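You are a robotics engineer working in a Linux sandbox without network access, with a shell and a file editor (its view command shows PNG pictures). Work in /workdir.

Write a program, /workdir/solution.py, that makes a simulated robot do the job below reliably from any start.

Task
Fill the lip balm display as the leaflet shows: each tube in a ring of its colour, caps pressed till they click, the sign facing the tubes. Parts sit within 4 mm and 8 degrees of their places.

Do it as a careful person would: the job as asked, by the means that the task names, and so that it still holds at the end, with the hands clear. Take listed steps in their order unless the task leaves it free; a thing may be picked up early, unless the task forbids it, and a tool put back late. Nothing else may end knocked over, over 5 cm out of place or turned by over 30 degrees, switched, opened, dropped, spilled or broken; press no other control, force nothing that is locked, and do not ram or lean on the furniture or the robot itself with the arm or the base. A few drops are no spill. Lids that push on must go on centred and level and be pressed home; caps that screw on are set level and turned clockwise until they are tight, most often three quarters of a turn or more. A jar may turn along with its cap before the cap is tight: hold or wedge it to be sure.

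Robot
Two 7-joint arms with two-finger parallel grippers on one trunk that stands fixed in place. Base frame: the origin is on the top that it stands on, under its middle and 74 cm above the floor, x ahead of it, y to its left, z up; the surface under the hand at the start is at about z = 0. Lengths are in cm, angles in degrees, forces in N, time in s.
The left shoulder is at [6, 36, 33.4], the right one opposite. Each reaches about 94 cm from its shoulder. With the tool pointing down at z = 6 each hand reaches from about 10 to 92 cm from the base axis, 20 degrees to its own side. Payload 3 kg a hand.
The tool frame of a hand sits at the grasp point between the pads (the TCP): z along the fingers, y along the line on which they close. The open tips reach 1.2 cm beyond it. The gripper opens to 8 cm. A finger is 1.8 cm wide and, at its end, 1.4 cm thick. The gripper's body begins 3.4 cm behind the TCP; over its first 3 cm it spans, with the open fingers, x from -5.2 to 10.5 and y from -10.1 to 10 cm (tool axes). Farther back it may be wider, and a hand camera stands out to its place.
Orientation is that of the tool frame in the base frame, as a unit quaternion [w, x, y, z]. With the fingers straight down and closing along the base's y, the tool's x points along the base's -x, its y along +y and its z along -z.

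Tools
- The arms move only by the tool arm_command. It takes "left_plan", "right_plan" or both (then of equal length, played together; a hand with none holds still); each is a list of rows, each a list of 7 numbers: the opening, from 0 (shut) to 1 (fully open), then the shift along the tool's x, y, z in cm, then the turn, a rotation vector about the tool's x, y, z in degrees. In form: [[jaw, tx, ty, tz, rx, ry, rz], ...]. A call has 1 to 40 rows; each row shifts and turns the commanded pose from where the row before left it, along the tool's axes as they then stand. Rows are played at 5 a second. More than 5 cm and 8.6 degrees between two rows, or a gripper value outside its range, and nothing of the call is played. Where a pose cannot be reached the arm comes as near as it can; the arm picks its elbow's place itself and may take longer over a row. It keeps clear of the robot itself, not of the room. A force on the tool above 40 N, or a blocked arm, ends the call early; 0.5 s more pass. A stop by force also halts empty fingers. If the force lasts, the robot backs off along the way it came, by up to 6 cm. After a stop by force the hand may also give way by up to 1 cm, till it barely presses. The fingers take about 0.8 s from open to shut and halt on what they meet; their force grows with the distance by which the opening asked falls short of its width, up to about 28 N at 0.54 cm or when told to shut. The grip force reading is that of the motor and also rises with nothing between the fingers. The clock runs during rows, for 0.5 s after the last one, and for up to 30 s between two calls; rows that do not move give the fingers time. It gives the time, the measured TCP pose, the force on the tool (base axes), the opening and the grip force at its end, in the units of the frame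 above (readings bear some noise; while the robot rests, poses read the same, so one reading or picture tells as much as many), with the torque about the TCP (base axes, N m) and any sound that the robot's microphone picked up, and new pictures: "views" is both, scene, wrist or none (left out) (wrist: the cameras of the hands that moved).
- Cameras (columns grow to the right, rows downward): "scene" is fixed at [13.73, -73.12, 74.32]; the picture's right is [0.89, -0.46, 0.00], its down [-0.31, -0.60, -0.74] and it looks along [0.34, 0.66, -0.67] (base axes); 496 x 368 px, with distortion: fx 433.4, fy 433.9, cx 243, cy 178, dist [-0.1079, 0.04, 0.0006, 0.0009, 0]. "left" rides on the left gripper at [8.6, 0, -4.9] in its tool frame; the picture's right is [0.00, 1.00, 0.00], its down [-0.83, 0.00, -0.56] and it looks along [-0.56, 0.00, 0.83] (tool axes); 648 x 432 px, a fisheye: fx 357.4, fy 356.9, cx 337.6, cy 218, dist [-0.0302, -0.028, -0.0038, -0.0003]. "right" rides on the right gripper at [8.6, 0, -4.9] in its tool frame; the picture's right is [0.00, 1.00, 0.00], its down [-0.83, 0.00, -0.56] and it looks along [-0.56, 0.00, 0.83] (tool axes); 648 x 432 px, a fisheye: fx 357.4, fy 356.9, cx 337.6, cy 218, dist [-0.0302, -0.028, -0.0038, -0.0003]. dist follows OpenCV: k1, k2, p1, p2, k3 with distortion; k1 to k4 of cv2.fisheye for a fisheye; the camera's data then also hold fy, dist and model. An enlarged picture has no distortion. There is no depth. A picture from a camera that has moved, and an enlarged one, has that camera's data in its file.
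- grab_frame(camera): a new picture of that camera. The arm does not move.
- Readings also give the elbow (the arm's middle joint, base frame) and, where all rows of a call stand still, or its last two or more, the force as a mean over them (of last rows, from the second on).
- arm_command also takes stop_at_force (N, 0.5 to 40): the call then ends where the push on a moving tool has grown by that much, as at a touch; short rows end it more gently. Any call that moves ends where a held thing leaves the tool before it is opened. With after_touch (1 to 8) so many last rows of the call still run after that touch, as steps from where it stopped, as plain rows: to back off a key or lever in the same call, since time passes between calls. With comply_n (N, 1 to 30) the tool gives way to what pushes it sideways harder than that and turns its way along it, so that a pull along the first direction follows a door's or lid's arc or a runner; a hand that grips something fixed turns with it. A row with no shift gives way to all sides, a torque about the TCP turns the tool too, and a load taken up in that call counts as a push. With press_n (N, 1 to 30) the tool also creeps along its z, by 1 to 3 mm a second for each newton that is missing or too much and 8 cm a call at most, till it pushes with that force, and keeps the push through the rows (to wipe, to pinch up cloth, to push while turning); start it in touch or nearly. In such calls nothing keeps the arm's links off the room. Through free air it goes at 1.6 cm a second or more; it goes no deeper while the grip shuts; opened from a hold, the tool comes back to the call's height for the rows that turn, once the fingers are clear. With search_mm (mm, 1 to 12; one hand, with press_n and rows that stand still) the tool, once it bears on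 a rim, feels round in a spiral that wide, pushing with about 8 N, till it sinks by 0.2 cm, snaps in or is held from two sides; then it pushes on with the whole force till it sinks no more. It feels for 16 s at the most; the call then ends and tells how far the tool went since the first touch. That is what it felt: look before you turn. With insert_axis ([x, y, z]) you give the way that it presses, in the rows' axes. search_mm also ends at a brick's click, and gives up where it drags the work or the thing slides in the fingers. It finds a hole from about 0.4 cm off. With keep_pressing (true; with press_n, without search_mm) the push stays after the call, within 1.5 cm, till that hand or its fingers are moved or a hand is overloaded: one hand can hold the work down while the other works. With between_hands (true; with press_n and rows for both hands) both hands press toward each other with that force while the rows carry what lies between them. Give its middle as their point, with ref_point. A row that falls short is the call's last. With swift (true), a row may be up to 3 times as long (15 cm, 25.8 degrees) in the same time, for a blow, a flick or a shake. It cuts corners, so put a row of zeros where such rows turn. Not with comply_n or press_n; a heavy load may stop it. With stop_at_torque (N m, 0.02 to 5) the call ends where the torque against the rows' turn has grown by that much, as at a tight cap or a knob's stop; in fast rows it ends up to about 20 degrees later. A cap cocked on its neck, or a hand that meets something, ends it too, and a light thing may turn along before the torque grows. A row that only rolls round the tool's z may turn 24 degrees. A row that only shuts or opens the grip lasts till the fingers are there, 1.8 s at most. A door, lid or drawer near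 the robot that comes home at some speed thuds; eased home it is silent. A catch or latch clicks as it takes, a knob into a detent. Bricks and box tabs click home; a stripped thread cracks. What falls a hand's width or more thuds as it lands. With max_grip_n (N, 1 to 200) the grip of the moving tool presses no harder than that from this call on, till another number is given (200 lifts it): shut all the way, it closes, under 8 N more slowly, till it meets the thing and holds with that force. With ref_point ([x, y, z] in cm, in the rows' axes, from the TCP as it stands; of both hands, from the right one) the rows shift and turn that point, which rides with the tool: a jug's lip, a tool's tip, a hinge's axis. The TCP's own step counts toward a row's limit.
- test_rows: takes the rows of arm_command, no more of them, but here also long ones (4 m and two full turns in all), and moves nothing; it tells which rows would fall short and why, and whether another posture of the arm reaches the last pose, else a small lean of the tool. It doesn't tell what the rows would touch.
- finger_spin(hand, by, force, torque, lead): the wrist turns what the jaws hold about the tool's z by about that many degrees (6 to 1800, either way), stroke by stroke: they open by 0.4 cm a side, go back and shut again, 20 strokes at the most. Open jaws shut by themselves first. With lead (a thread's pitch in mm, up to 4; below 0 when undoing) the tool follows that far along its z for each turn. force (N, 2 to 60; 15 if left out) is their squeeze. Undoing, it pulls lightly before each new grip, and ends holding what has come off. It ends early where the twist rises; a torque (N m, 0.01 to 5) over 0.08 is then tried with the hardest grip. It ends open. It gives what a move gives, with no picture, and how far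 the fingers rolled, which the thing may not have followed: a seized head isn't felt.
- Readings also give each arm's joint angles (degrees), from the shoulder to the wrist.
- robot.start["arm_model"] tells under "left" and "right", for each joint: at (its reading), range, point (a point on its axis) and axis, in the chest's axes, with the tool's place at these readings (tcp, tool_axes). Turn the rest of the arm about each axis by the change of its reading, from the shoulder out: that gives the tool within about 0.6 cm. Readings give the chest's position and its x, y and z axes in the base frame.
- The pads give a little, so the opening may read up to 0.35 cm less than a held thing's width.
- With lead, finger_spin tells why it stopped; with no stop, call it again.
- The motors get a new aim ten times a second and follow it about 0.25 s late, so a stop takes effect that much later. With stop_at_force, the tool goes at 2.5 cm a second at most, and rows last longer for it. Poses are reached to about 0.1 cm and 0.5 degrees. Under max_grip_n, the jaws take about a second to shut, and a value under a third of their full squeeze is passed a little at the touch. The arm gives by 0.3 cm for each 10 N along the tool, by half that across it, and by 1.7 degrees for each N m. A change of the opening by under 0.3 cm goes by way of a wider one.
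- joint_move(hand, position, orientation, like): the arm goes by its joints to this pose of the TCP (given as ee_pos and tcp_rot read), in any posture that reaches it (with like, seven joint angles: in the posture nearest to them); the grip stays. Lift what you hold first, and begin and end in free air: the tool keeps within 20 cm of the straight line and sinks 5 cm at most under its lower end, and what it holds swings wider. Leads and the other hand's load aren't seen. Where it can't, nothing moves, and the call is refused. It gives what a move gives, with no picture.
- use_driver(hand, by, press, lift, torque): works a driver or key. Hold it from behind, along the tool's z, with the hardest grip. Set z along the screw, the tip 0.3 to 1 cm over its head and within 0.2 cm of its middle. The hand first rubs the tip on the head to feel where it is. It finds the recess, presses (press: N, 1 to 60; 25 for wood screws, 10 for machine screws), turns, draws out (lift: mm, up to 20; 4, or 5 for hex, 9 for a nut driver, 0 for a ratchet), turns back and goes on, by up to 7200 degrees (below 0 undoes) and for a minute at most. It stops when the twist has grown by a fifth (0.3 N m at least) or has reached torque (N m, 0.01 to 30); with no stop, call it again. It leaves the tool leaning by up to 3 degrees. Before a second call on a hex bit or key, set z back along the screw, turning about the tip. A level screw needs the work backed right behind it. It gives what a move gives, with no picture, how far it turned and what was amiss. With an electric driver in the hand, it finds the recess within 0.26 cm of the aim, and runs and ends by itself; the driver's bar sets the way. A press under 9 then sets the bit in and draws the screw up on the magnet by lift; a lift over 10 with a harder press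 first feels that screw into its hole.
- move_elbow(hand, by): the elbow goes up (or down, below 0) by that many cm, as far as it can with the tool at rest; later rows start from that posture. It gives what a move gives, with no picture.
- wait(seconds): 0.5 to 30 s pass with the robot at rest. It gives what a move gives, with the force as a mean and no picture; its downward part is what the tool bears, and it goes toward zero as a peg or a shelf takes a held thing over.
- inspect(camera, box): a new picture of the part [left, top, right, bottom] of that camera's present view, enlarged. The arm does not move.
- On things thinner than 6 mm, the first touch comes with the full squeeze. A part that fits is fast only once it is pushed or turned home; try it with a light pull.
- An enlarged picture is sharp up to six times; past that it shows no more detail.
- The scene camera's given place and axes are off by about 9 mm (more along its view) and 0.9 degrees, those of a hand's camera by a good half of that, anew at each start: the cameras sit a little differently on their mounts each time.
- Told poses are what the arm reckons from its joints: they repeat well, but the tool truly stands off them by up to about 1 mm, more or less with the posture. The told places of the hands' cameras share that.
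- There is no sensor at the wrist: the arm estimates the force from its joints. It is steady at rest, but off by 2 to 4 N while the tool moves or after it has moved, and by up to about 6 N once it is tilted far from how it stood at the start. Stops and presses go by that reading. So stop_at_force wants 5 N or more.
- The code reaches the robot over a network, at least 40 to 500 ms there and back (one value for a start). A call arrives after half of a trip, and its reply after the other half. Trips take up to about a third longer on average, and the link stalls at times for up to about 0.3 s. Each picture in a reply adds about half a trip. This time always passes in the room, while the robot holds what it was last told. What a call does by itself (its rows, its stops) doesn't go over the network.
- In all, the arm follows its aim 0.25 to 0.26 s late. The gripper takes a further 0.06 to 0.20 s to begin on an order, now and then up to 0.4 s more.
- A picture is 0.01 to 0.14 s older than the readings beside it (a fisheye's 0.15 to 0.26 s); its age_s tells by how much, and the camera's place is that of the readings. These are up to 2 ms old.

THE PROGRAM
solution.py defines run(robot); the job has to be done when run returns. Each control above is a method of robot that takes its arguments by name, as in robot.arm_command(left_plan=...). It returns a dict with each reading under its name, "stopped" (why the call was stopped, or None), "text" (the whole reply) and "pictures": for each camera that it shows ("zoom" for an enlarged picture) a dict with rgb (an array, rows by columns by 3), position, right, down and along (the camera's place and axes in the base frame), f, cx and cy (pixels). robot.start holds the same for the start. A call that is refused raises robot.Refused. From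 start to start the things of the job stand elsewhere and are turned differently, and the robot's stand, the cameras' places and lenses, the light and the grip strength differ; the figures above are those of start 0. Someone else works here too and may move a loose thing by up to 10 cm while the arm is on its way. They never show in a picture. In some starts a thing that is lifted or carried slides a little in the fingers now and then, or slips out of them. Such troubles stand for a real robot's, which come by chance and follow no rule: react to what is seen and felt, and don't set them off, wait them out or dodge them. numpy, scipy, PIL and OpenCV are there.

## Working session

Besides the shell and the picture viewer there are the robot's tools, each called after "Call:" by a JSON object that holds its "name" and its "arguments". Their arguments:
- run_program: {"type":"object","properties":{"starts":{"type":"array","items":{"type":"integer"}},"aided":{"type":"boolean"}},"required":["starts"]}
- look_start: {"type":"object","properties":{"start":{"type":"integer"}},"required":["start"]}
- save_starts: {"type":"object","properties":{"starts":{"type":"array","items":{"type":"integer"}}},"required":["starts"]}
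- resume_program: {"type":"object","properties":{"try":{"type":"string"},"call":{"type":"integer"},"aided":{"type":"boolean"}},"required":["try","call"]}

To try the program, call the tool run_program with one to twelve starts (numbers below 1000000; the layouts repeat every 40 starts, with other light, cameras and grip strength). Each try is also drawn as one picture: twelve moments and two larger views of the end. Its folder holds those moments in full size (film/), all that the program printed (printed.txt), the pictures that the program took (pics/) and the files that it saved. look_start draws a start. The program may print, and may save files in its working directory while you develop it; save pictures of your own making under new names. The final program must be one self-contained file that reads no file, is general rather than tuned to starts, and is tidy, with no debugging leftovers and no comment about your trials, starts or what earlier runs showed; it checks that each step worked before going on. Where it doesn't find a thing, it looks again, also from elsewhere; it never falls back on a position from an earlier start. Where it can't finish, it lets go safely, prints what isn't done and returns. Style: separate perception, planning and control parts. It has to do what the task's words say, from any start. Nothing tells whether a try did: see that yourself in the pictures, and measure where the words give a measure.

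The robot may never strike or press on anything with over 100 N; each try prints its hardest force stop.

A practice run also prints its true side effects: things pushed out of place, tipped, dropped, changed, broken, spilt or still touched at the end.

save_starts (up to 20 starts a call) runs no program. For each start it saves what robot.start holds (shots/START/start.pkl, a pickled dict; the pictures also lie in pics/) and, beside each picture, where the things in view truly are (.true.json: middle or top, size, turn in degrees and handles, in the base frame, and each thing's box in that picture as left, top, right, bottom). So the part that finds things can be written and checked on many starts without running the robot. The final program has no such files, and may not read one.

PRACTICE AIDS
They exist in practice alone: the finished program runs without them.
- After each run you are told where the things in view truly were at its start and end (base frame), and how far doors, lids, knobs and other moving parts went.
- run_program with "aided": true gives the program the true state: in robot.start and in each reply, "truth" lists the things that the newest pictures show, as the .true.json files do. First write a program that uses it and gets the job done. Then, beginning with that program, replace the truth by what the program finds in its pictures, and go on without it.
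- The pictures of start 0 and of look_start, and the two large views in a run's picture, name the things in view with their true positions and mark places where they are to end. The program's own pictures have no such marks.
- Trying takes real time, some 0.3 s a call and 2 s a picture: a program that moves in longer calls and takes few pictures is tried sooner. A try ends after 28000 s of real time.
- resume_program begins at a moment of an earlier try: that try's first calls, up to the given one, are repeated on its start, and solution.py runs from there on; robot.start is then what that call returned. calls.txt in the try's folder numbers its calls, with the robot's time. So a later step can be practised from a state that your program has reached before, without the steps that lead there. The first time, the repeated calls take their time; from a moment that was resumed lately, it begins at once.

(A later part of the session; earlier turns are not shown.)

```bash
cd /workdir/dev; cat src/0_head.py src/1_geometry.py src/3_planning.py
```

```text
"""Fill the lip balm display: back row, its caps, front row, its caps, sign.

The file has four parts: geometry (shapes and the things of the job),
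perception (what the hand cameras show), planning (where a hand can go) and
control (moving, gripping, fitting, and the order of the job).
Lengths are in cm, angles in degrees, forces in N, all in the base frame.
"""
from contextlib import suppress
from dataclasses import dataclass, field, replace
from functools import cached_property, lru_cache
from itertools import cycle, product

import cv2
import numpy as np
from scipy import ndimage
from scipy.spatial.transform import Rotation


# =============================================================================
# Geometry
# =============================================================================

HANDS = ("left", "right")
UP = np.array([0.0, 0.0, 1.0])
FINGERS_DOWN = np.diag([-1.0, 1.0, -1.0])
PAD_MIDDLE, FINGER_REACH = 0.3, 1.2

LENGTH = {"tube": 6.0, "cap": 2.1}
RADIUS = {"tube": 0.8, "cap": 0.82}
BODY_LENGTH, NECK_RADIUS, BALM_RADIUS, CROWN_RADIUS = 4.6, 0.64, 0.515, 0.74
CAPPED_LENGTH, CLICK_TRAVEL = 6.75, 0.45

BLOCK_HALF_LENGTH, BLOCK_HALF_WIDTH, BLOCK_STEP = 10.5, 6.8, -1.6
BACK_HEIGHT, FRONT_HEIGHT = 4.6, 2.8
RINGS = np.array([(u, 1.0, BACK_HEIGHT) for u in (-6.9, -2.3, 2.3, 6.9)]
                 + [(u, -4.2, FRONT_HEIGHT) for u in (-4.6, 0.0, 4.6)])
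ROWS = (range(0, 4), range(4, 7))
RING_RADIUS, HOLE_DEPTH = 1.275, 1.6
SLOT = np.array([0.0, 5.6, BACK_HEIGHT])

SIGN_HALF = np.array([6.9, 0.2, 6.0])
FLOWER_HEIGHT, FLOWER_RADIUS = -1.1, 1.3
ENTRY = {"tube": HOLE_DEPTH, "cap": LENGTH["tube"] + LENGTH["cap"] - CAPPED_LENGTH, "sign": HOLE_DEPTH}
TRAY_FLOOR, TRAY_RIM = 0.5, 1.1
LEAFLET_LEAN, LEAFLET_LENGTH = 26.8, 30.0
FAR_LIMIT = 69.0


def norms(vectors):
    return np.sqrt(np.einsum("...i,...i", vectors, vectors))


def unit(vectors):
    return vectors / (norms(vectors)[..., None] + 1e-12)


def wrap(angle, middle=0.0):
    return (angle - middle + 180.0) % 360.0 - 180.0 + middle


def ramp(value, low, high):
    return np.clip((value - low) / (high - low), 0.0, 1.0)


def turned(vector):
    return Rotation.from_rotvec(vector, degrees=True).as_matrix()


def about_y(angle):
    c, s = np.cos(np.radians(angle)), np.sin(np.radians(angle))
    return np.array([[c, 0.0, s], [0.0, 1.0, 0.0], [-s, 0.0, c]])


def about_z(angle):
    c, s = np.cos(np.radians(angle)), np.sin(np.radians(angle))
    return np.array([[c, -s, 0.0], [s, c, 0.0], [0.0, 0.0, 1.0]])


def direction(azimuth, tilt=90.0):
    """Unit vector that leans from the vertical by tilt toward azimuth."""
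    a, t = np.broadcast_arrays(np.radians(azimuth), np.radians(tilt))
    return np.stack([np.sin(t) * np.cos(a), np.sin(t) * np.sin(a), np.cos(t)], -1)


def heading(v):
    return float(np.degrees(np.arctan2(v[1], v[0])))


def angle_between(a, b):
    return float(np.degrees(np.arccos(np.clip(unit(a) @ unit(b), -1.0, 1.0))))


def lattice(*axes):
    return np.stack(np.meshgrid(*axes, indexing="ij"), -1).reshape(-1, len(axes))


def spread(low, high, step):
    return np.linspace(low, high, int(np.ceil((high - low) / step - 1e-9)) + 1)


@dataclass(frozen=True, eq=False)
class Pose:
    """Tool pose that closes level. Pitch lifts the camera's side of the hand."""
    at: np.ndarray
    yaw: float
    pitch: float = 0.0

    @cached_property
    def axes(self):
        return about_z(self.yaw) @ about_y(self.pitch) @ FINGERS_DOWN

    def shifted(self, by):
        return Pose(self.at + by, self.yaw, self.pitch)

    def at_height(self, z):
        return self.shifted((z - self.at[2]) * UP)


@dataclass(eq=False)
class Box:
    centre: np.ndarray
    axes: np.ndarray
    half: np.ndarray

    @property
    def span(self):
        return float(np.linalg.norm(self.half))

    def distance(self, points):
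        q = np.abs((points - self.centre) @ self.axes) - self.half
        deepest = np.maximum(np.maximum(q[..., 0], q[..., 1]), q[..., 2])
        return norms(np.maximum(q, 0.0)) + np.minimum(deepest, 0.0)

    def skin(self, step):
        grid = lattice(*(spread(-h, h, step) for h in self.half))
        outer = (np.abs(grid) > np.asarray(self.half) - 1e-6).any(1)
        return self.centre + grid[outer] @ self.axes.T


@dataclass(eq=False)
class Rod:
    centre: np.ndarray
    axis: np.ndarray
    radius: float
    half: float

    @property
    def span(self):
        return float(np.hypot(self.radius, self.half))

    def distance(self, points):
        offset = points - self.centre
        along = offset @ self.axis
        radial = np.sqrt(np.maximum(norms(offset) ** 2 - along ** 2, 0.0)) - self.radius
        axial = np.abs(along) - self.half
        return (np.hypot(np.maximum(radial, 0.0), np.maximum(axial, 0.0))
                + np.minimum(np.maximum(radial, axial), 0.0))

    def skin(self, step):
        across = np.linalg.svd(self.axis[None])[2][1:]
        count = max(12, int(6.3 * self.radius / step))
        rim = direction(np.arange(count) * 360.0 / count)[:, :2] @ across * self.radius
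        along = spread(-self.half, self.half, step)[:, None, None] * self.axis
        return (self.centre + rim + along).reshape(-1, 3)


@dataclass(eq=False)
class Yielding:
    """A light thing that may be brushed by so much."""
    shape: object
    leeway: float

    def __getattr__(self, name):
        return getattr(self.shape, name)

    def distance(self, points):
        return self.shape.distance(points) + self.leeway


@dataclass(eq=False)
class Part:
    """A tube or a cap; its axis runs toward the balm or the closed end."""
    kind: str
    colour: str
    centre: np.ndarray
    axis: np.ndarray
    score: float = 0.0
    ends_known: bool = False

    @property
    def shape(self):
        return Rod(self.centre, self.axis, RADIUS[self.kind], LENGTH[self.kind] / 2)

    @property
    def foot(self):
        return self.centre - self.axis * LENGTH[self.kind] / 2

    @property
    def top(self):
        return self.centre + self.axis * LENGTH[self.kind] / 2

    @property
    def upright(self):
        return self.axis[2] > 0.98

    @property
    def name(self):
        return f"{self.colour} {self.kind}"

    def moved(self, axes, shift):
        return replace(self, centre=axes @ self.centre + shift, axis=axes @ self.axis)


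@dataclass(eq=False)
class Sign:
    """The sign's axes: x along its width, y out of its back, z toward its top."""
    centre: np.ndarray
    axes: np.ndarray
    kind = name = "sign"

    @property
    def shape(self):
        return Box(self.centre, self.axes, SIGN_HALF)

    @property
    def axis(self):
        return self.axes[:, 2]

    @property
    def foot(self):
        return self.centre - self.axis * SIGN_HALF[2]

    @property
    def yaw(self):
        return heading(self.axes[:, 0])

    def holder(self):
        return Box(self.foot + 1.0 * UP, about_z(self.yaw), np.array([4.1, 0.85, 1.55]))

    def moved(self, axes, shift):
        return Sign(axes @ self.centre + shift, axes @ self.axes)


@dataclass(eq=False)
class Block:
    """The display's axes: x along its rows, y toward its slot."""
    origin: np.ndarray
    yaw: float

    def place(self, local):
        return self.origin + np.asarray(local) @ about_z(self.yaw).T

    def shapes(self):
        tiers = ((BLOCK_STEP, BLOCK_HALF_WIDTH, BACK_HEIGHT),
                 (-BLOCK_HALF_WIDTH, BLOCK_STEP, FRONT_HEIGHT))
        return [Box(self.place([0.0, (near + far) / 2, top / 2]), about_z(self.yaw),
                    np.array([BLOCK_HALF_LENGTH, (far - near) / 2, top / 2]))
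                for near, far, top in tiers]

    def seat(self, ring, kind, colour):
        """The tube, or its cap, as it sits in a ring when the job is done."""
        height = LENGTH["tube"] / 2 if kind == "tube" else CAPPED_LENGTH - LENGTH["cap"] / 2
        return Part(kind, colour, self.place(RINGS[ring]) + (height - HOLE_DEPTH) * UP, UP)

    def sign_seat(self):
        return Sign(self.place(SLOT) + (SIGN_HALF[2] - HOLE_DEPTH) * UP, about_z(self.yaw))


def finger_shapes(at, axes, gap):
    """Rough boxes round both fingers, for telling what they hide."""
    boxes = (((0.0, 0.7, 0.3), (0.9, 0.7, 0.9)), ((0.0, 1.35, -2.0), (1.1, 1.35, 1.4)))
    return [Box(at + axes @ [x, side * (gap / 2 + y), z], axes, np.array(half))
            for side in (-1, 1) for (x, y, z), half in boxes]


def beyond_work():
    """The space behind the work area, where a wall may stand."""
    return Box(np.array([FAR_LIMIT + 50.0, 0.0, 0.0]), np.eye(3), np.array([50.0, 500.0, 500.0]))


class Grid:
    """A raster over the work area."""
    STEP = 0.25
    LOW, HIGH = np.array([8.0, -64.0]), np.array([68.0, 64.0])
    SHAPE = tuple(((HIGH - LOW) / STEP).astype(int) + 1)

    @classmethod
    def point(cls, cell):
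        return cls.LOW + np.asarray(cell) * cls.STEP

    @classmethod
    def cell(cls, points):
        index = np.rint((points[..., :2] - cls.LOW) / cls.STEP).astype(int)
        return tuple(np.moveaxis(np.clip(index, 0, np.array(cls.SHAPE) - 1), -1, 0))

    @classmethod
    def plane(cls, z):
        xy = cls.point(np.moveaxis(np.indices(cls.SHAPE), 0, -1))
        return np.dstack([xy, np.full(cls.SHAPE, z)])

    @classmethod
    def disc(cls, radius):
        reach = int(radius / cls.STEP)
        return (np.hypot(*np.mgrid[-reach:reach + 1, -reach:reach + 1]) * cls.STEP
                <= radius).astype(np.uint8)


class Clutter:
    """Low things that are no part of the job, as footprints at a few heights."""
    LEVELS = (0.9, 1.7, 2.6, 3.6, 4.6)
    centre, span = np.zeros(3), np.inf

    def __init__(self, footprints):
        self.gaps = [(ndimage.distance_transform_edt(~taken) - 0.5) * Grid.STEP if taken.any()
                     else np.full(Grid.SHAPE, 99.0) for taken in footprints]

    def distance(self, points):
        cell = Grid.cell(points)
        return np.min([np.hypot(np.maximum(gap[cell], 0.0), np.maximum(points[..., 2] - z, 0.0))
                       for z, gap in zip(self.LEVELS, self.gaps)], axis=0)


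@dataclass
class Scene:
    """What is known of the table."""
    robot: list
    block: Block = None
    colours: list = None
    tubes: set = field(default_factory=set)
    caps: set = field(default_factory=set)
    unpressed: set = field(default_factory=set)
    sign_fitted: bool = False
    loose: list = field(default_factory=list)
    sign: Sign = None
    holder: Box = None
    leaflet: Box = None
    trays: list = field(default_factory=list)
    clutter: Clutter = None

    def seat(self, kind, ring=None):
        if kind == "sign":
            return self.block.sign_seat()
        return self.block.seat(ring, kind, self.colours[ring] if kind == "tube" else "white")

    def like(self, seat):
        """The loose things that would fit a seat."""
        return [thing for thing in [*self.loose, self.sign] if thing and thing.name == seat.name]

    def is_done(self, kind, ring):
        if kind == "sign":
            return self.sign_fitted
        return ring in (self.tubes if kind == "tube" else self.caps - self.unpressed)

    def note_fitted(self, kind, ring, clicked):
        if kind == "sign":
            self.sign, self.sign_fitted = self.seat(kind), True
        else:
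            (self.tubes if kind == "tube" else self.caps).add(ring)
        if kind == "cap" and not clicked:
            self.unpressed.add(ring)

    def note_seen(self, ring, filled, cap_height):
        capped = cap_height is not None
        for rings, there in ((self.tubes, filled), (self.caps, capped),
                             (self.unpressed, capped and cap_height > 0.6 * CLICK_TRAVEL)):
            (rings.add if there else rings.discard)(ring)

    def floor(self, points):
        height = np.zeros(np.shape(points)[:-1])
        for tray in self.trays:
            inside = np.abs((points - tray.centre) @ tray.axes)[..., :2] < tray.half[:2]
            height[inside.all(-1)] = TRAY_FLOOR
        return height

    def likeliest(self, parts):
        """Of parts that may be there, as many as the job still needs and those beyond doubt."""
        needed = ["white"] * (len(RINGS) - len(self.caps))
        needed += [colour for ring, colour in enumerate(self.colours) if ring not in self.tubes]
        kept = []
        for part in sorted(parts, key=lambda part: -part.score - 0.15 * part.upright):
            if part.score > 0.5 or part.colour in needed and part.score > (0.25 if part.upright else 0.35):
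                kept.append(part)
                if part.colour in needed:
                    needed.remove(part.colour)
        return kept

    def rims(self):
        rims = []
        for tray, k, side in product(self.trays, (0, 1), (-1, 1)):
            half = np.array([*tray.half[:2], TRAY_RIM / 2])
            half[k] = 0.25
            centre = tray.centre + side * (tray.half[k] - 0.25) * tray.axes[:, k]
            rims.append(Box(np.array([*centre[:2], TRAY_RIM / 2]), tray.axes, half))
        return rims

    def fitted(self, but=None):
        shapes = []
        for ring in self.tubes - {but}:
            foot = self.block.seat(ring, "tube", "").foot
            stack = (((CAPPED_LENGTH, RADIUS["cap"]),) if ring in self.caps
                     else ((BODY_LENGTH, RADIUS["tube"]), (LENGTH["tube"], NECK_RADIUS)))
            shapes += [Rod(foot + top / 2 * UP, UP, radius, top / 2) for top, radius in stack]
        return shapes

    def large(self, but=None):
        sign = self.sign.shape if self.sign and self.sign is not but else None
        block = self.block.shapes() if self.block else []
        return self.robot + block + [s for s in (sign, self.holder, self.leaflet) if s]

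    def small(self, but=None):
        return self.rims() + [part.shape for part in self.loose if part is not but]

    def solids(self, but=None, ring=None):
        return self.large(but) + self.fitted(ring) + self.small(but)

    def obstacles(self, but=None, ring=None, leeway=0.0):
        slight = self.small(but) + ([self.clutter] if self.clutter else [])
        return (self.large(but) + self.fitted(ring) + [beyond_work()]
                + [Yielding(shape, leeway) for shape in slight])


# =============================================================================
# Planning
# =============================================================================

LENS = np.array([8.6, 0.0, -4.9])
SIGHT = np.array([-0.56, 0.0, 0.83])
TIGHT, ROOMY = 0.25, 1.3
OVER_PARTS = 6.5
WRIST_RADIUS = 6.5
HOVER = 8.0
RELEASE_SLACK = 0.6
EARLY_RELEASE = 0.9


class Arm:
    """Kinematics of one arm, from the robot's own description of it."""

    def __init__(self, name, model, chest):
        self.name = name
        self.zero, self.limits = np.array(model["at"]), np.array(model["range"])
        self.points, self.axes = np.array(model["point"]) + chest, unit(np.array(model["axis"]))
        self.tcp, self.tool = np.array(model["tcp"]) + chest, np.array(model["tool_axes"]).T
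< truncated lines 444-750 >
...IDDLE * pose.axes[:, 2])

        def reach_below(pitch):
            return 0.9 * (np.cos(np.radians(pitch)) + abs(np.sin(np.radians(pitch))))

        def all_round(pad, off, pitch):
            return [around(pad + off * direction(yaw), yaw, pitch) for yaw in np.arange(0.0, 360.0, 10.0)]

        if thing.kind == "sign":
            for depth, yaw, pitch in product((2.5, 1.6), (0.0, 180.0), (0.0, 10.0, -10.0, 20.0, -20.0)):
                pad = thing.centre + (SIGN_HALF[2] - depth) * thing.axis
                yield abs(pitch) / 10.0 + 2.5 - depth, lambda a=(pad, thing.yaw + yaw, pitch): [around(*a)]
        elif abs(thing.axis[2]) > 0.9:
            heights = {3.9: 0.0, 4.35: 0.6, 2.9: 1.2} if thing.kind == "tube" else {1.4: 0.0, 2.0: 0.6, 2.3: 2.3, 2.6: 4.0}
            pitches = (0.0, 10.0, -10.0, 20.0, -20.0, 30.0, -30.0, -35.0, 40.0, -40.0, -45.0, 50.0, 55.0, 58.0, 60.0)
            for pitch, height, off in product(pitches, heights, (0.0, 0.35, -0.35)):
                pad = thing.centre + (max(height, reach_below(pitch) + 0.3) - LENGTH[thing.kind] / 2) * UP
                price = heights[height] + 8.0 * abs(off) + abs(pitch - (0.0 if thing.upright else 45.0)) / 15.0
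                yield price, lambda a=(pad, off, pitch): all_round(*a)
        else:
            skews = [0.0, 15.0, -15.0, 30.0, -30.0] + ([90.0, 75.0, 105.0] if thing.kind == "cap" else [])
            stations = (0.3, -0.7) if thing.kind == "tube" else (0.2,)
            pitches = (0.0, 15.0, -15.0, 25.0, -25.0, -33.0, -37.0, 35.0, 45.0, 50.0)
            floor = lowest(thing.shape)
            for skew, side, pitch, station in product(skews, (0.0, 180.0), pitches, stations):
                endwise = abs(skew) > 45.0
                pad = thing.centre + (0.0 if endwise else station) * thing.axis
                pad = pad + max(0.0, floor + reach_below(pitch) + 0.2 - pad[2]) * UP
                righting = 0.0 if endwise else pitch if side == 0.0 else -pitch
                price = (min(abs(skew), abs(skew - 90.0)) / 15.0 + endwise + 0.3 * (station < 0)
                         + (abs(righting - 45.0) / 15.0 if righting > 30.0 else 2.5 + abs(pitch) / 30.0))
                yield price, lambda a=(pad, heading(thing.axis) + side + skew, pitch): [around(*a)]

    def grasps(self, thing, poses, price, arms, leeway):
        """The best few of these poses for each arm that touch nothing else and are in reach."""
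        arms = [arm for arm in arms if any(np.isfinite(arm.guess(pose)) for pose in poses)]
        if not arms:
            return []
        obstacles = self.scene.obstacles(but=thing, leeway=leeway)
        gaps = width_across(in_hand(thing, poses[0].at, poses[0].axes)) + np.array([1.6, 0.6 if leeway else 0.8])
        costs = np.array([crowding(self.rooms(poses, gap, obstacles, thing.shape)) for gap in gaps]) + [[0.0], [0.5]]
        cost = price + costs.min(0)
        if thing.kind != "sign" and np.isfinite(cost).any():
            raised = [pose.shifted(3.0 * UP) for pose in poses]
            cost += 2.0 * self.hidden_shares(raised, thing.centre + 0.5 * UP, self.scene.solids(but=thing))
        grasps = [Grasp(arm, thing, poses[k], gaps[costs[:, k].argmin()], total)
                  for arm in arms for total, k in self.best_in_reach(arm, poses, cost)]
        return [grasp for grasp in grasps if self.find_entry(grasp, obstacles)]

    def find_entry(self, grasp, obstacles):
        """Have a grasp come straight down, or on a slant where a column is too near. Tells whether it can."""
        thing, pose = grasp.thing, grasp.pose
        tips = (pose.at + finger_points(round(grasp.gap, 1)) @ pose.axes.T)[:, 2].min()
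        rise = thing.shape.skin(1.0)[:, 2].max() - tips + 0.8
        for slant in (0.0, 2.0, 3.5):
            grasp.entry = rise * UP + slant * np.sign(pose.pitch) * direction(pose.yaw)
            way = [pose.shifted(share * grasp.entry) for share in (0.33, 0.67, 1.0)]
            if (self.rooms(way[-1:], grasp.gap, [])[0] > (0.6 if slant < 3.0 else TIGHT)
                    and (not slant or self.rooms(way, grasp.gap, obstacles).min() > TIGHT)):
                return True
        return False

    # --- Places ---

    def seatings(self, arm, load, seat, ring, count=2):
        """(cost, pose) for the tool when it lets go of the load in its seat, the best first.

        Where the hand has no room so low, a tube is let go once its foot is in the ring.
        """
        if load.kind == "sign":
            yaws, obstacles = [seat.yaw + 180.0 * (load.axes[0, 0] > 0)], self.scene.obstacles(self.scene.sign)
        else:
            yaws, obstacles = self.scene.block.yaw + np.arange(0.0, 360.0, 10.0), self.scene.obstacles(ring=ring)
        for short in (0.0, EARLY_RELEASE) if load.kind == "tube" else (0.0,):
            poses = [holding_pose(load, seat.centre + short * UP, yaw) for yaw in yaws]
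            costs = crowding(self.rooms(poses, width_across(load) + RELEASE_SLACK, obstacles)) + 5.0 * short
            if load.kind != "sign":
                costs += 3.0 * self.hidden_shares([pose.shifted(4.0 * UP) for pose in poses],
                                                  seat.foot + (HOLE_DEPTH + 0.85) * UP,
                                                  self.scene.large() + self.scene.fitted(ring))
            found = sorted(self.best_in_reach(arm, poses, costs, count))
            if found:
                return [(cost, poses[k]) for cost, k in found]
        return []

    def free_spots(self, thing):
        """Open places on the bare table that both arms reach, the best first."""
        spots = lattice(np.arange(18.0, 55.0, 2.0), np.arange(-30.0, 31.0, 2.0), [1.0])
        obstacles = self.scene.obstacles(but=thing) + self.scene.trays
        room = np.min([shape.distance(spots) for shape in obstacles], axis=0)
        tall = np.min([shape.distance(spots + 6.0 * UP) for shape in obstacles], axis=0)
        radii = np.array([norms(spots[:, :2] - arm.shoulder[:2]) for arm in self.arms])
        awkward = (ramp(radii, 36.0, 28.0) + ramp(radii, 66.0, 76.0)).sum(0)
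        away = norms(spots - thing.centre)
        merit = np.minimum(room, 6.0) + 0.5 * np.minimum(tall, 12.0) - 4.0 * awkward - 0.03 * away
        chosen = []
        for k in np.argsort(-merit):
            if len(chosen) < 8 and room[k] > 2.0 and all(norms(spots[k] - c) > 4.0 for c in chosen):
                chosen.append(spots[k])
        return [spot * [1, 1, 0] for spot in chosen]

    def set_down(self, arm, load, thing):
        """A pose that stands the load up on a free spot, else one that lays it there."""
        obstacles = self.scene.obstacles(but=thing)
        level = holding_pose(load, np.zeros(3), 0.0).pitch
        if abs(load.axis[1]) > 0.8:
            leans = [-level]
        else:
            leans = [-np.sign(level) * a for a in ((0.0, 4.0) if load.kind == "tube" else (0.0, 6.0, 12.0, 18.0))]
            leans += sorted((90.0, -90.0, 70.0, -70.0), key=lambda a: abs(wrap(level + a)) - abs(a))
        spots, cargo = self.free_spots(thing), Cloud(load.shape.skin(0.7))
        for lean in leans:
            model = holding_pose(load, np.zeros(3), 0.0, lean)
            model = model.shifted(-lowest(load.moved(model.axes, model.at).shape) * UP)
            if not -50.0 < model.pitch < 65.0 or self.rooms([model.shifted([-99.0, 0.0, 0.0])], 3.0, [])[0] < 0:
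                continue
            for spot in spots:
                poses = [Pose(spot + about_z(yaw) @ model.at, yaw, model.pitch) for yaw in np.arange(0.0, 360.0, 20.0)]
                rooms = np.minimum(self.rooms(poses, 3.2, obstacles, limit=2.0), cargo.distances(poses, obstacles, 2.0))
                costs = crowding(rooms - 0.5)
                if abs(lean) > 45.0 or abs(load.axis[1]) > 0.8:
                    costs += [self.righting_cost(load.moved(p.axes, p.at), obstacles) if np.isfinite(cost) else 0.0
                              for p, cost in zip(poses, costs)]
                for _, k in sorted(self.best_in_reach(arm, poses, costs)):
                    return poses[k]
        return None

    def righting_cost(self, part, obstacles):
        """How hard it will be to take a lying part so that it can be stood up."""
        pose = Pose(part.centre + 0.9 * UP, heading(part.axis), 45.0)
        efforts = [self.effort(arm, [pose, pose.shifted(HOVER * UP)]) for arm in self.arms]
        effort = min((effort for effort in efforts if effort is not None), default=np.inf)
        return min(effort + crowding(self.rooms([pose], 3.2, obstacles))[0], 6.0)

    def transfers(self, things, seat, ring, refused):
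        """Ways to get one of the things into the seat, or else to a better spot, the best first."""
        styles = sorted(((price, thing, poses) for thing in things for price, poses in self.styles(thing)),
                        key=lambda style: style[0])
        seatings = {}

        def straight(price, thing, poses, leeway):
            if not (thing.kind == "sign" or thing.upright and price < 2.2):
                return []
            poses = poses()
            load = squared(thing, poses[0])
            key = tuple(np.round([*load.centre, *load.axis, poses[0].yaw], 1))
            if key not in seatings:
                seatings[key] = {arm: self.seatings(arm, load, seat, ring) for arm in self.arms}
            able = [arm for arm in self.arms if seatings[key][arm]]
            return [Transfer(grasp, goal, grasp.cost + cost, True)
                    for grasp in self.grasps(thing, poses, price, able, leeway)
                    for cost, goal in seatings[key][grasp.arm][:1]]

        def by_a_free_spot(price, thing, poses, leeway):
            grasps = sorted(self.grasps(thing, poses(), price, self.arms, leeway), key=lambda grasp: grasp.cost)
            goals = [self.set_down(grasp.arm, grasp.load, thing) for grasp in grasps]
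            return [Transfer(grasp, goal, grasp.cost, False) for grasp, goal in zip(grasps, goals) if goal]

        for leeway, way in product((0.0, 0.25, 0.7), (straight,) if seat.kind == "sign" else (straight, by_a_free_spot)):
            found, enough = [], np.inf
            for style in styles:
                if style[0] > enough:
                    break
                found += [transfer for transfer in way(*style, leeway) if not refused(transfer)]
                if found:
                    enough = min(enough, style[0] + min(1.0, min(t.grasp.cost for t in found) - style[0]) - 0.2)
            if found:
                return sorted(found, key=lambda transfer: transfer.cost)
        return []

    # --- Ways ---

    def arch(self, arm, start, goal, gap, load, berth):
        """Legs from start to goal: up, across at the least safe height, and down."""
        clouds, obstacles = hand_clouds(round(gap, 1)), self.scene.obstacles()
        pairs = [(cloud, obstacles + self.guards) for cloud in clouds]
        pairs += [(Cloud(load.shape.skin(0.7)), obstacles)] if load else []
        short = norms((goal.at - start.at)[:2]) < 8.0 and abs(wrap(goal.yaw - start.yaw)) < 12.0
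        below = [Box(-UP * 50.0, np.eye(3), np.array([500.0, 500.0, 50.0 + (2.0 if short else OVER_PARTS)]))]
        if not short:
            below += [Yielding(shape, -berth) for shape in self.scene.fitted() + self.scene.small()]
            below += [Yielding(self.scene.sign.shape, -2.0 * berth)] if self.scene.sign else []
        for height in np.arange(min(start.at[2], goal.at[2]), 36.0, 1.5):
            first, last = (pose.at_height(max(height, pose.at[2])) for pose in (start, goal))
            across = arm.sweep(first, last)
            needed = [min(1.2, 0.8 * cloud.distances([first, last], shapes, 1.5).min()) for cloud, shapes in pairs]
            if min(needed) > (0.3 if berth else 0.18) and all(
                    cloud.distances(across, shapes + below, 1.3).min() > room
                    for (cloud, shapes), room in zip(pairs, needed)):
                return [[first], across, [goal]]
        return None

    def route(self, arm, start, goal, gap, load):
        """Legs from start to goal, if need be by way of poses high up and drawn in."""
        first, last = arm.drawn_in(start), arm.drawn_in(goal)
        for berth in (1.5, 0.0):
            legs = self.arch(arm, start, goal, gap, load, berth)
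            if legs:
                return legs
            away, back = (self.arch(arm, *ends, gap, load, berth) for ends in ((start, first), (last, goal)))
            if away and back:
                return away + [arm.sweep(first, last)] + back
        return None

    def shows(self, pose, thing):
        """Whether the camera has a small thing in its picture from this pose, with nothing before it."""
        framed = angle_between((thing.centre - pose.at) @ pose.axes - LENS, SIGHT) < 29.0
        return framed and self.hidden_shares([pose], thing.centre + 0.5 * UP, self.scene.solids(but=thing))[0] < 0.4

    def lookout(self, grasp):
        """A pose above a grasp from which the camera looks steeply down on the thing, or None."""
        if grasp.thing.kind == "sign":
            return grasp.pose.shifted(HOVER * UP)
        lean = ramp(grasp.pose.pitch, 25.0, 0.0)
        poses = [grasp.pose.shifted(rise * UP + lean * back * direction(grasp.pose.yaw))
                 for back, rise in product((5.0, 2.5, 0.0), (7.0, 9.0, 12.0))]
        rooms = self.rooms(poses, grasp.gap, self.scene.obstacles())
        return next((pose for pose, room in zip(poses, rooms) if room >= ROOMY and self.shows(pose, grasp.thing)
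                     and self.effort(grasp.arm, [pose]) is not None), None)

    @staticmethod
    def aimed(target, yaw, pitch, distance):
        """The tool pose whose camera looks at target from that distance."""
        pose = Pose(target, yaw, pitch)
        return pose.shifted(-pose.axes @ (LENS + distance * SIGHT))

    def viewpoints(self, arm, target, distances, count, yaws=range(0, 360, 20), pitches=(0.0, 20.0, -20.0)):
        """Poses with a free view of target, each as unlike those before it as the arm allows."""
        poses = [self.aimed(target, *way) for way in product(yaws, pitches, distances)]
        rooms = self.rooms(poses, 8.0, self.scene.obstacles(), limit=2.5)
        hidden = self.hidden_shares(poses, target, [s for s in self.scene.large() if s.distance(target) > 0.85])
        rated = [(self.effort(arm, [pose]), pose) for pose, fit in zip(poses, (rooms > 2.0) & (hidden < 0.4)) if fit]
        rated = sorted(((effort + (pose.pitch < -18.0), pose) for effort, pose in rated if effort is not None),
                       key=lambda pair: pair[0])
        poses = [pose for k, (effort, pose) in enumerate(rated) if effort < 0.8 or k < count]
        chosen = poses[:1]
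        while len(chosen) < min(count, len(poses)):
            chosen.append(max(poses, key=lambda p: min(
                np.linalg.norm(p.axes - c.axes) + 0.02 * norms(p.at - c.at) for c in chosen)))
        return chosen
```

```bash
cd /workdir/dev; sed -n 20,335p src/3_planning.py
```

```text
    def __init__(self, name, model, chest):
        self.name = name
        self.zero, self.limits = np.array(model["at"]), np.array(model["range"])
        self.points, self.axes = np.array(model["point"]) + chest, unit(np.array(model["axis"]))
        self.tcp, self.tool = np.array(model["tcp"]) + chest, np.array(model["tool_axes"]).T
        self.shoulder = self.points[0]
        self.side, self.sense = np.sign(self.shoulder[1]), np.sign(self.axes[0, 2])
        self.posture_at = lru_cache(maxsize=None)(self.solve)

    def column(self):
        x, y, z = self.shoulder
        return [Rod(np.array([x, y, 3.0]), UP, 8.0, 3.0), Rod(np.array([x, y, z / 2]), UP, 7.2, z / 2),
                Rod(self.shoulder, UP, 10.0, 7.0)]

    def guard(self):
        """The space round the column that the robot keeps the hands out of."""
        x, y, _ = self.shoulder
        return [Rod(np.array([x, y, 21.2]), UP, 10.15, 17.8), Rod(np.array([x, y, 2.0]), UP, 9.2, 2.0)]

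    def forward(self, joints):
        turns = turned(self.axes * (joints - self.zero)[:, None])
        axes, shift, points, directions = np.eye(3), np.zeros(3), [], []
        for turn, point, axis in zip(turns, self.points, self.axes):
            points.append(axes @ point + shift)
            directions.append(axes @ axis)
            axes = axes @ turn
            shift = points[-1] - axes @ point
        return axes @ self.tcp + shift, axes @ self.tool, np.array(points), np.array(directions)

    def polar(self, pose):
        """Radius and azimuth of the wrist about the arm's base, and the yaw from that azimuth."""
        offset = pose.at - 21.0 * pose.axes[:, 2] - self.shoulder
        azimuth = heading(offset)
        return np.hypot(*offset[:2]), azimuth, wrap(pose.yaw - azimuth, 45.0 * self.sense)

    def guess(self, pose):
        """A quick price for the wrist's twist and stretch; infinite where plainly out of reach."""
        radius, _, twist = self.polar(pose)
        twist = abs(twist - 45.0 * self.sense)
        if not 26.0 < radius < 81.0 or twist > 175.0:
            return np.inf
        return (twist / 200.0) ** 2 + 0.5 * ramp(radius, 34.0, 26.0) + 0.5 * ramp(radius, 70.0, 81.0)

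    def solve(self, x, y, z, yaw, pitch):
        pose = Pose(np.array([x, y, z], float), yaw, pitch)
        if not np.isfinite(self.guess(pose)):
            return None
        _, azimuth, twist = self.polar(pose)
        joints = np.array([self.sense * azimuth, 10.0, 0.0, 110.0, 0.0, 60.0, -self.sense * twist])
        low, high = self.limits.T + [[2.0], [-2.0]]
        low[3] = 42.0
        stiffness = np.array([1.0, 1.0, 0.3, 1.0, 1.0, 1.0, 1.0])
        worst = np.inf
        for _ in range(25):
            at, axes, points, directions = self.forward(joints)
            miss = np.r_[pose.at - at, 20.0 * Rotation.from_matrix(pose.axes @ axes.T).as_rotvec()]
            size = np.linalg.norm(miss)
            if size < 0.1:
                return joints
            if abs(size - worst) < 0.02 * size:
                break
            worst = size
            slopes = np.vstack([np.cross(directions, at - points).T, 20.0 * directions.T]) * stiffness
            step = np.degrees(stiffness * (slopes.T @ np.linalg.solve(slopes @ slopes.T + np.eye(6), miss)))
            joints = np.clip(joints + step * min(1.0, 30.0 / np.abs(step).max()), low, high)
        return None

    def posture(self, pose):
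        return self.posture_at(*np.rint(pose.at), round(wrap(pose.yaw)), round(pose.pitch))

    def strain(self, joints):
        """Grows as joints come near their ends or the arm near its full stretch."""
        margins = np.minimum(joints - self.limits[:, 0], self.limits[:, 1] - joints)
        return float(ramp(margins, 30.0, 5.0).sum() + ramp(joints[3], 70.0, 45.0) + abs(joints[2]) / 60.0)

    def wrist_points(self, joints):
        """Middles of balls of WRIST_RADIUS that cover the wrist and the end of the forearm."""
        at, axes, points, directions = self.forward(joints)
        forearm = np.linspace(points[3], points[4], 6)[3:]
        return np.vstack([forearm + 5.0 * directions[5], forearm - 5.0 * directions[5],
                          at - np.array([[20.0], [25.0]]) * axes[:, 2]])

    def sweep(self, start, goal):
        """Poses from start to goal on a way that bends round the arm's base."""
        ends = np.array([[*self.polar(p), p.pitch, p.at[2], p.at[0] - 21.0 * p.axes[0, 2]] for p in (start, goal)])
        change = ends[1] - ends[0]
        count = max(norms(goal.at - start.at) / 3.3, np.hypot(change[1] + change[2], change[3]) / 8.0)
        poses = []
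        for radius, azimuth, twist, pitch, z, ahead in np.linspace(*ends, int(count) + 2)[1:]:
            wrist = self.shoulder + radius * direction(azimuth)
            wrist[0] = min(wrist[0], max(ahead, FAR_LIMIT - 13.0))
            pose = Pose(wrist, azimuth + twist, pitch)
            poses.append(pose.shifted(21.0 * pose.axes[:, 2]).at_height(z))
        return poses

    def drawn_in(self, pose):
        """A pose high up near this one, where the arm has room on all sides."""
        radius, azimuth, twist = self.polar(pose)
        azimuth = self.side * max(self.side * azimuth, -45.0)
        at = self.shoulder + np.clip(radius, 40.0, 50.0) * direction(azimuth)
        return Pose(at, azimuth + twist).at_height(31.0)

    def aside(self):
        """A pose out of the other arm's way."""
        return Pose(self.shoulder + 40.0 * direction(50.0 * self.side), 50.0 * self.side).at_height(32.0)


def robot_shapes(arms):
    """The arms' columns, and the stand between them."""
    stand = [Rod(2.5 * UP, UP, 5.5, 2.5), Rod(35.0 * UP, UP, 3.0, 35.0),
             Box(np.array([1.5, 0.0, 6.0]), np.eye(3), np.array([7.5, 3.0, 6.0]))]
    return stand + [shape for arm in arms for shape in arm.column()]


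@lru_cache(maxsize=None)
def finger_points(gap):
    points = []
    for z in spread(-3.4, 1.2, 0.46):
        half = np.array([np.interp(z, [-2.4, 0.0], [1.1, 0.9]), np.interp(z, [-2.4, 0.0], [1.3, 0.7]), 0.0])
        ring = Box(np.array([0.0, gap / 2 + half[1], z]), np.eye(3), half + [0, 0, 1e-3]).skin(0.45)
        ring = ring[ring[:, 2] > z]
        edge = (np.abs(ring[:, :2] - [0.0, gap / 2 + half[1]]) > half[:2] - 1e-6).any(1)
        points.append(ring if z > 1.1 else ring[edge])
    points = np.vstack(points)
    return np.vstack([points, points * [1, -1, 1]])


@lru_cache(maxsize=None)
def body_points():
    """The hand behind its fingers: palm, side box, camera and its stalk, last link."""
    boxes = (((-2.1, -10.2, -7.0), (2.1, 10.2, -3.4)), ((-3.2, -10.2, -11.0), (3.2, 10.2, -7.0)),
             ((-5.2, -1.9, -8.4), (-2.1, 1.9, -4.6)), ((7.2, -1.5, -8.6), (9.6, 1.5, -4.9)),
             ((3.0, -1.5, -10.5), (7.2, 1.5, -7.2)))
    shapes = [Box((np.add(a, b)) / 2, np.eye(3), np.subtract(b, a) / 2) for a, b in boxes]
    shapes.append(Box(np.array([9.33, 0.0, -7.0]), about_y(-34.0), np.array([1.4, 1.5, 1.6])))
    shapes.append(Rod(np.array([0.0, 0.0, -16.0]), UP, 5.0, 5.0))
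    points = [shape.skin(0.7 if shape.centre[2] > -7.5 else 1.2) for shape in shapes]
    points = np.vstack(points)
    return points[np.min([shape.distance(points) for shape in shapes], axis=0) > -1e-3]


def crowding(rooms):
    """The price of having so little room; infinite where it is too little."""
    return np.where(rooms >= TIGHT, 2.0 * ramp(rooms, ROOMY, TIGHT), np.inf)


class Cloud:
    """Points that ride with the tool, in bunches for quick tests of many poses."""

    def __init__(self, points):
        cells = np.unique(np.floor(points / 2.4), axis=0, return_inverse=True)[1].ravel()
        bunches = [points[cells == k] for k in range(cells.max() + 1)]
        size = max(len(bunch) for bunch in bunches)
        self.points = np.array([np.resize(bunch, (size, 3)) for bunch in bunches])
        self.middles = (self.points.max(1) + self.points.min(1)) / 2
        self.radii = norms(self.points - self.middles[:, None]).max(1)

    def distances(self, poses, shapes, limit):
        """For each pose the distance to the nearest shape, or limit if that is less."""
        at, axes = np.array([p.at for p in poses]), np.array([p.axes for p in poses])
        middles = at[:, None] + self.middles @ axes.transpose(0, 2, 1)
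        best = np.full(len(poses), float(limit))
        for shape in shapes:
            if norms(at - shape.centre).min() < shape.span + 22.0:
                rough = shape.distance(middles)
                best = np.minimum(best, (rough + self.radii).min(1))
                k, bunch = np.nonzero((rough - self.radii < best[:, None]) & (best[:, None] > 0.0))
                if len(k):
                    points = at[k, None] + self.points[bunch] @ axes[k].transpose(0, 2, 1)
                    np.minimum.at(best, k, shape.distance(points).min(1))
        return best


@lru_cache(maxsize=None)
def hand_clouds(gap):
    return Cloud(finger_points(gap)), Cloud(body_points())


def in_hand(thing, at, axes):
    return thing.moved(axes.T, -axes.T @ at)


def holding_pose(load, centre, yaw, lean=0.0):
    """The tool pose that has the load's middle at centre, its axis leaning by lean."""
    axis = FINGERS_DOWN @ load.axis
    pose = Pose(centre, yaw, wrap(lean - np.degrees(np.arctan2(axis[0], axis[2]))))
    return pose.shifted(-pose.axes @ load.centre)


def lowest(shape):
    return float(shape.skin(1.0)[:, 2].min())


def squared(thing, pose):
    """The thing in the tool's frame once the pads have closed on it and squared it."""
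    load = in_hand(thing, pose.at, pose.axes)
    if load.kind == "sign":
        return load
    keep = np.array([0, 1, 0]) if abs(load.axis[1]) > 0.8 else np.array([1, 0, 1])
    return replace(load, centre=load.centre * [1, 0, 1], axis=unit(load.axis * keep))


def width_across(load):
    """The width along the closing line of a thing that is given in the tool's frame."""
    if load.kind == "sign":
        return 2 * SIGN_HALF[1]
    along = min(abs(load.axis[1]), 1.0)
    return LENGTH[load.kind] * along + 2 * RADIUS[load.kind] * np.sqrt(1.0 - along ** 2)


@dataclass(eq=False)
class Grasp:
    arm: Arm
    thing: object
    pose: Pose
    gap: float
    cost: float
    entry: np.ndarray = None

    @property
    def load(self):
        return squared(self.thing, self.pose)

    def following(self, thing):
        """The tool's pose for the same hold on the thing where it now is."""
        if thing.kind == "sign":
            turn = thing.yaw - self.thing.yaw
        else:
            turn = heading(thing.axis) - heading(self.thing.axis) if abs(thing.axis[2]) < 0.9 else 0.0
        at = thing.centre + about_z(turn) @ (self.pose.at - self.thing.centre)
        return Pose(at, self.pose.yaw + wrap(turn), self.pose.pitch).at_height(self.pose.at[2])

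    @property
    def above(self):
        """Where the last stretch begins, with the fingers clear of the thing."""
        return self.pose.shifted(self.entry)


@dataclass(eq=False)
class Transfer:
    """A grasp, and the tool's pose when it lets go: in the seat, or on a free spot."""
    grasp: Grasp
    goal: Pose
    cost: float
    seats: bool


class Planner:
    """Chooses grasps, places and ways that are in reach and touch nothing."""

    def __init__(self, arms, scene):
        self.arms, self.scene = arms, scene
        self.guards = [shape for arm in arms for shape in arm.guard()]

    def rooms(self, poses, gap, obstacles, held=None, limit=ROOMY):
        """For each pose the room round the hand; below 0 where it comes too near the floor."""
        fingers, body = hand_clouds(round(gap, 1))
        floors = [Box(-UP * 50.0, np.eye(3), np.array([500.0, 500.0, 50.0]))] + self.scene.trays
        rooms = np.minimum(fingers.distances(poses, obstacles + self.guards, limit),
                           body.distances(poses, obstacles + self.guards + ([held] if held else []), limit))
        grounded = (fingers.distances(poses, floors, 0.2) < 0.1) | (body.distances(poses, floors, 0.3) < 0.25)
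        return np.where(grounded, -1.0, rooms)

    def effort(self, arm, poses):
        """How hard these poses are for the arm, or None where one is out of its reach."""
        others = [s for s in self.scene.large() + [beyond_work()] if norms(s.centre[:2] - arm.shoulder[:2]) > 1.0]
        effort = 0.0
        for pose in poses:
            joints = arm.posture(pose)
            if joints is None:
                return None
            wrist = arm.wrist_points(joints)
            if min(wrist[:, 2].min() - 3.0, *(s.distance(wrist).min() for s in others)) < WRIST_RADIUS:
                return None
            apart = min(norms(wrist - other.shoulder).min() for other in self.arms if other is not arm)
            if apart < 19.0:
                return None
            effort = max(effort, arm.strain(joints) + 1.5 * ramp(apart, 34.0, 21.0) + ramp(apart, 23.0, 19.0))
        return effort

    def best_in_reach(self, arm, poses, costs, count=2):
        """(cost, index) of the cheapest few poses that the arm reaches, also hovering over them."""
        found = []
        guesses = costs + np.array([arm.guess(pose) for pose in poses])
        for k in np.argsort(guesses):
            if len(found) == count or not np.isfinite(guesses[k]):
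                break
            effort = self.effort(arm, [poses[k], poses[k].shifted(HOVER * UP)])
            if effort is not None:
                found.append((guesses[k] + effort, k))
        return found

    @staticmethod
    def hidden_shares(poses, target, shapes):
        """For each pose, how much of a small target other things hide from the camera."""
        eyes = np.array([pose.at + pose.axes @ LENS for pose in poses])[:, None, None]
        points = (target + np.vstack([np.eye(3), -np.eye(3)]) * 0.8)[:, None]
        rays = points + np.linspace(0.05, 0.9, 24)[:, None] * (eyes - points)
        hidden = np.zeros(rays.shape[:2], bool)
        for shape in shapes:
            if shape.distance(target) < 10.0:
                hidden |= shape.distance(rays).min(-1) < 0.0
        return hidden.mean(1)

    # --- Grasps ---

    @staticmethod
    def styles(thing):
        """Ways to hold a thing: the price of their awkwardness, and their poses."""
        def around(pad, yaw, pitch):
            pose = Pose(pad, yaw, pitch)
            return pose.shifted(-PAD_MIDDLE * pose.axes[:, 2])

        def reach_below(pitch):
            return 0.9 * (np.cos(np.radians(pitch)) + abs(np.sin(np.radians(pitch))))
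```

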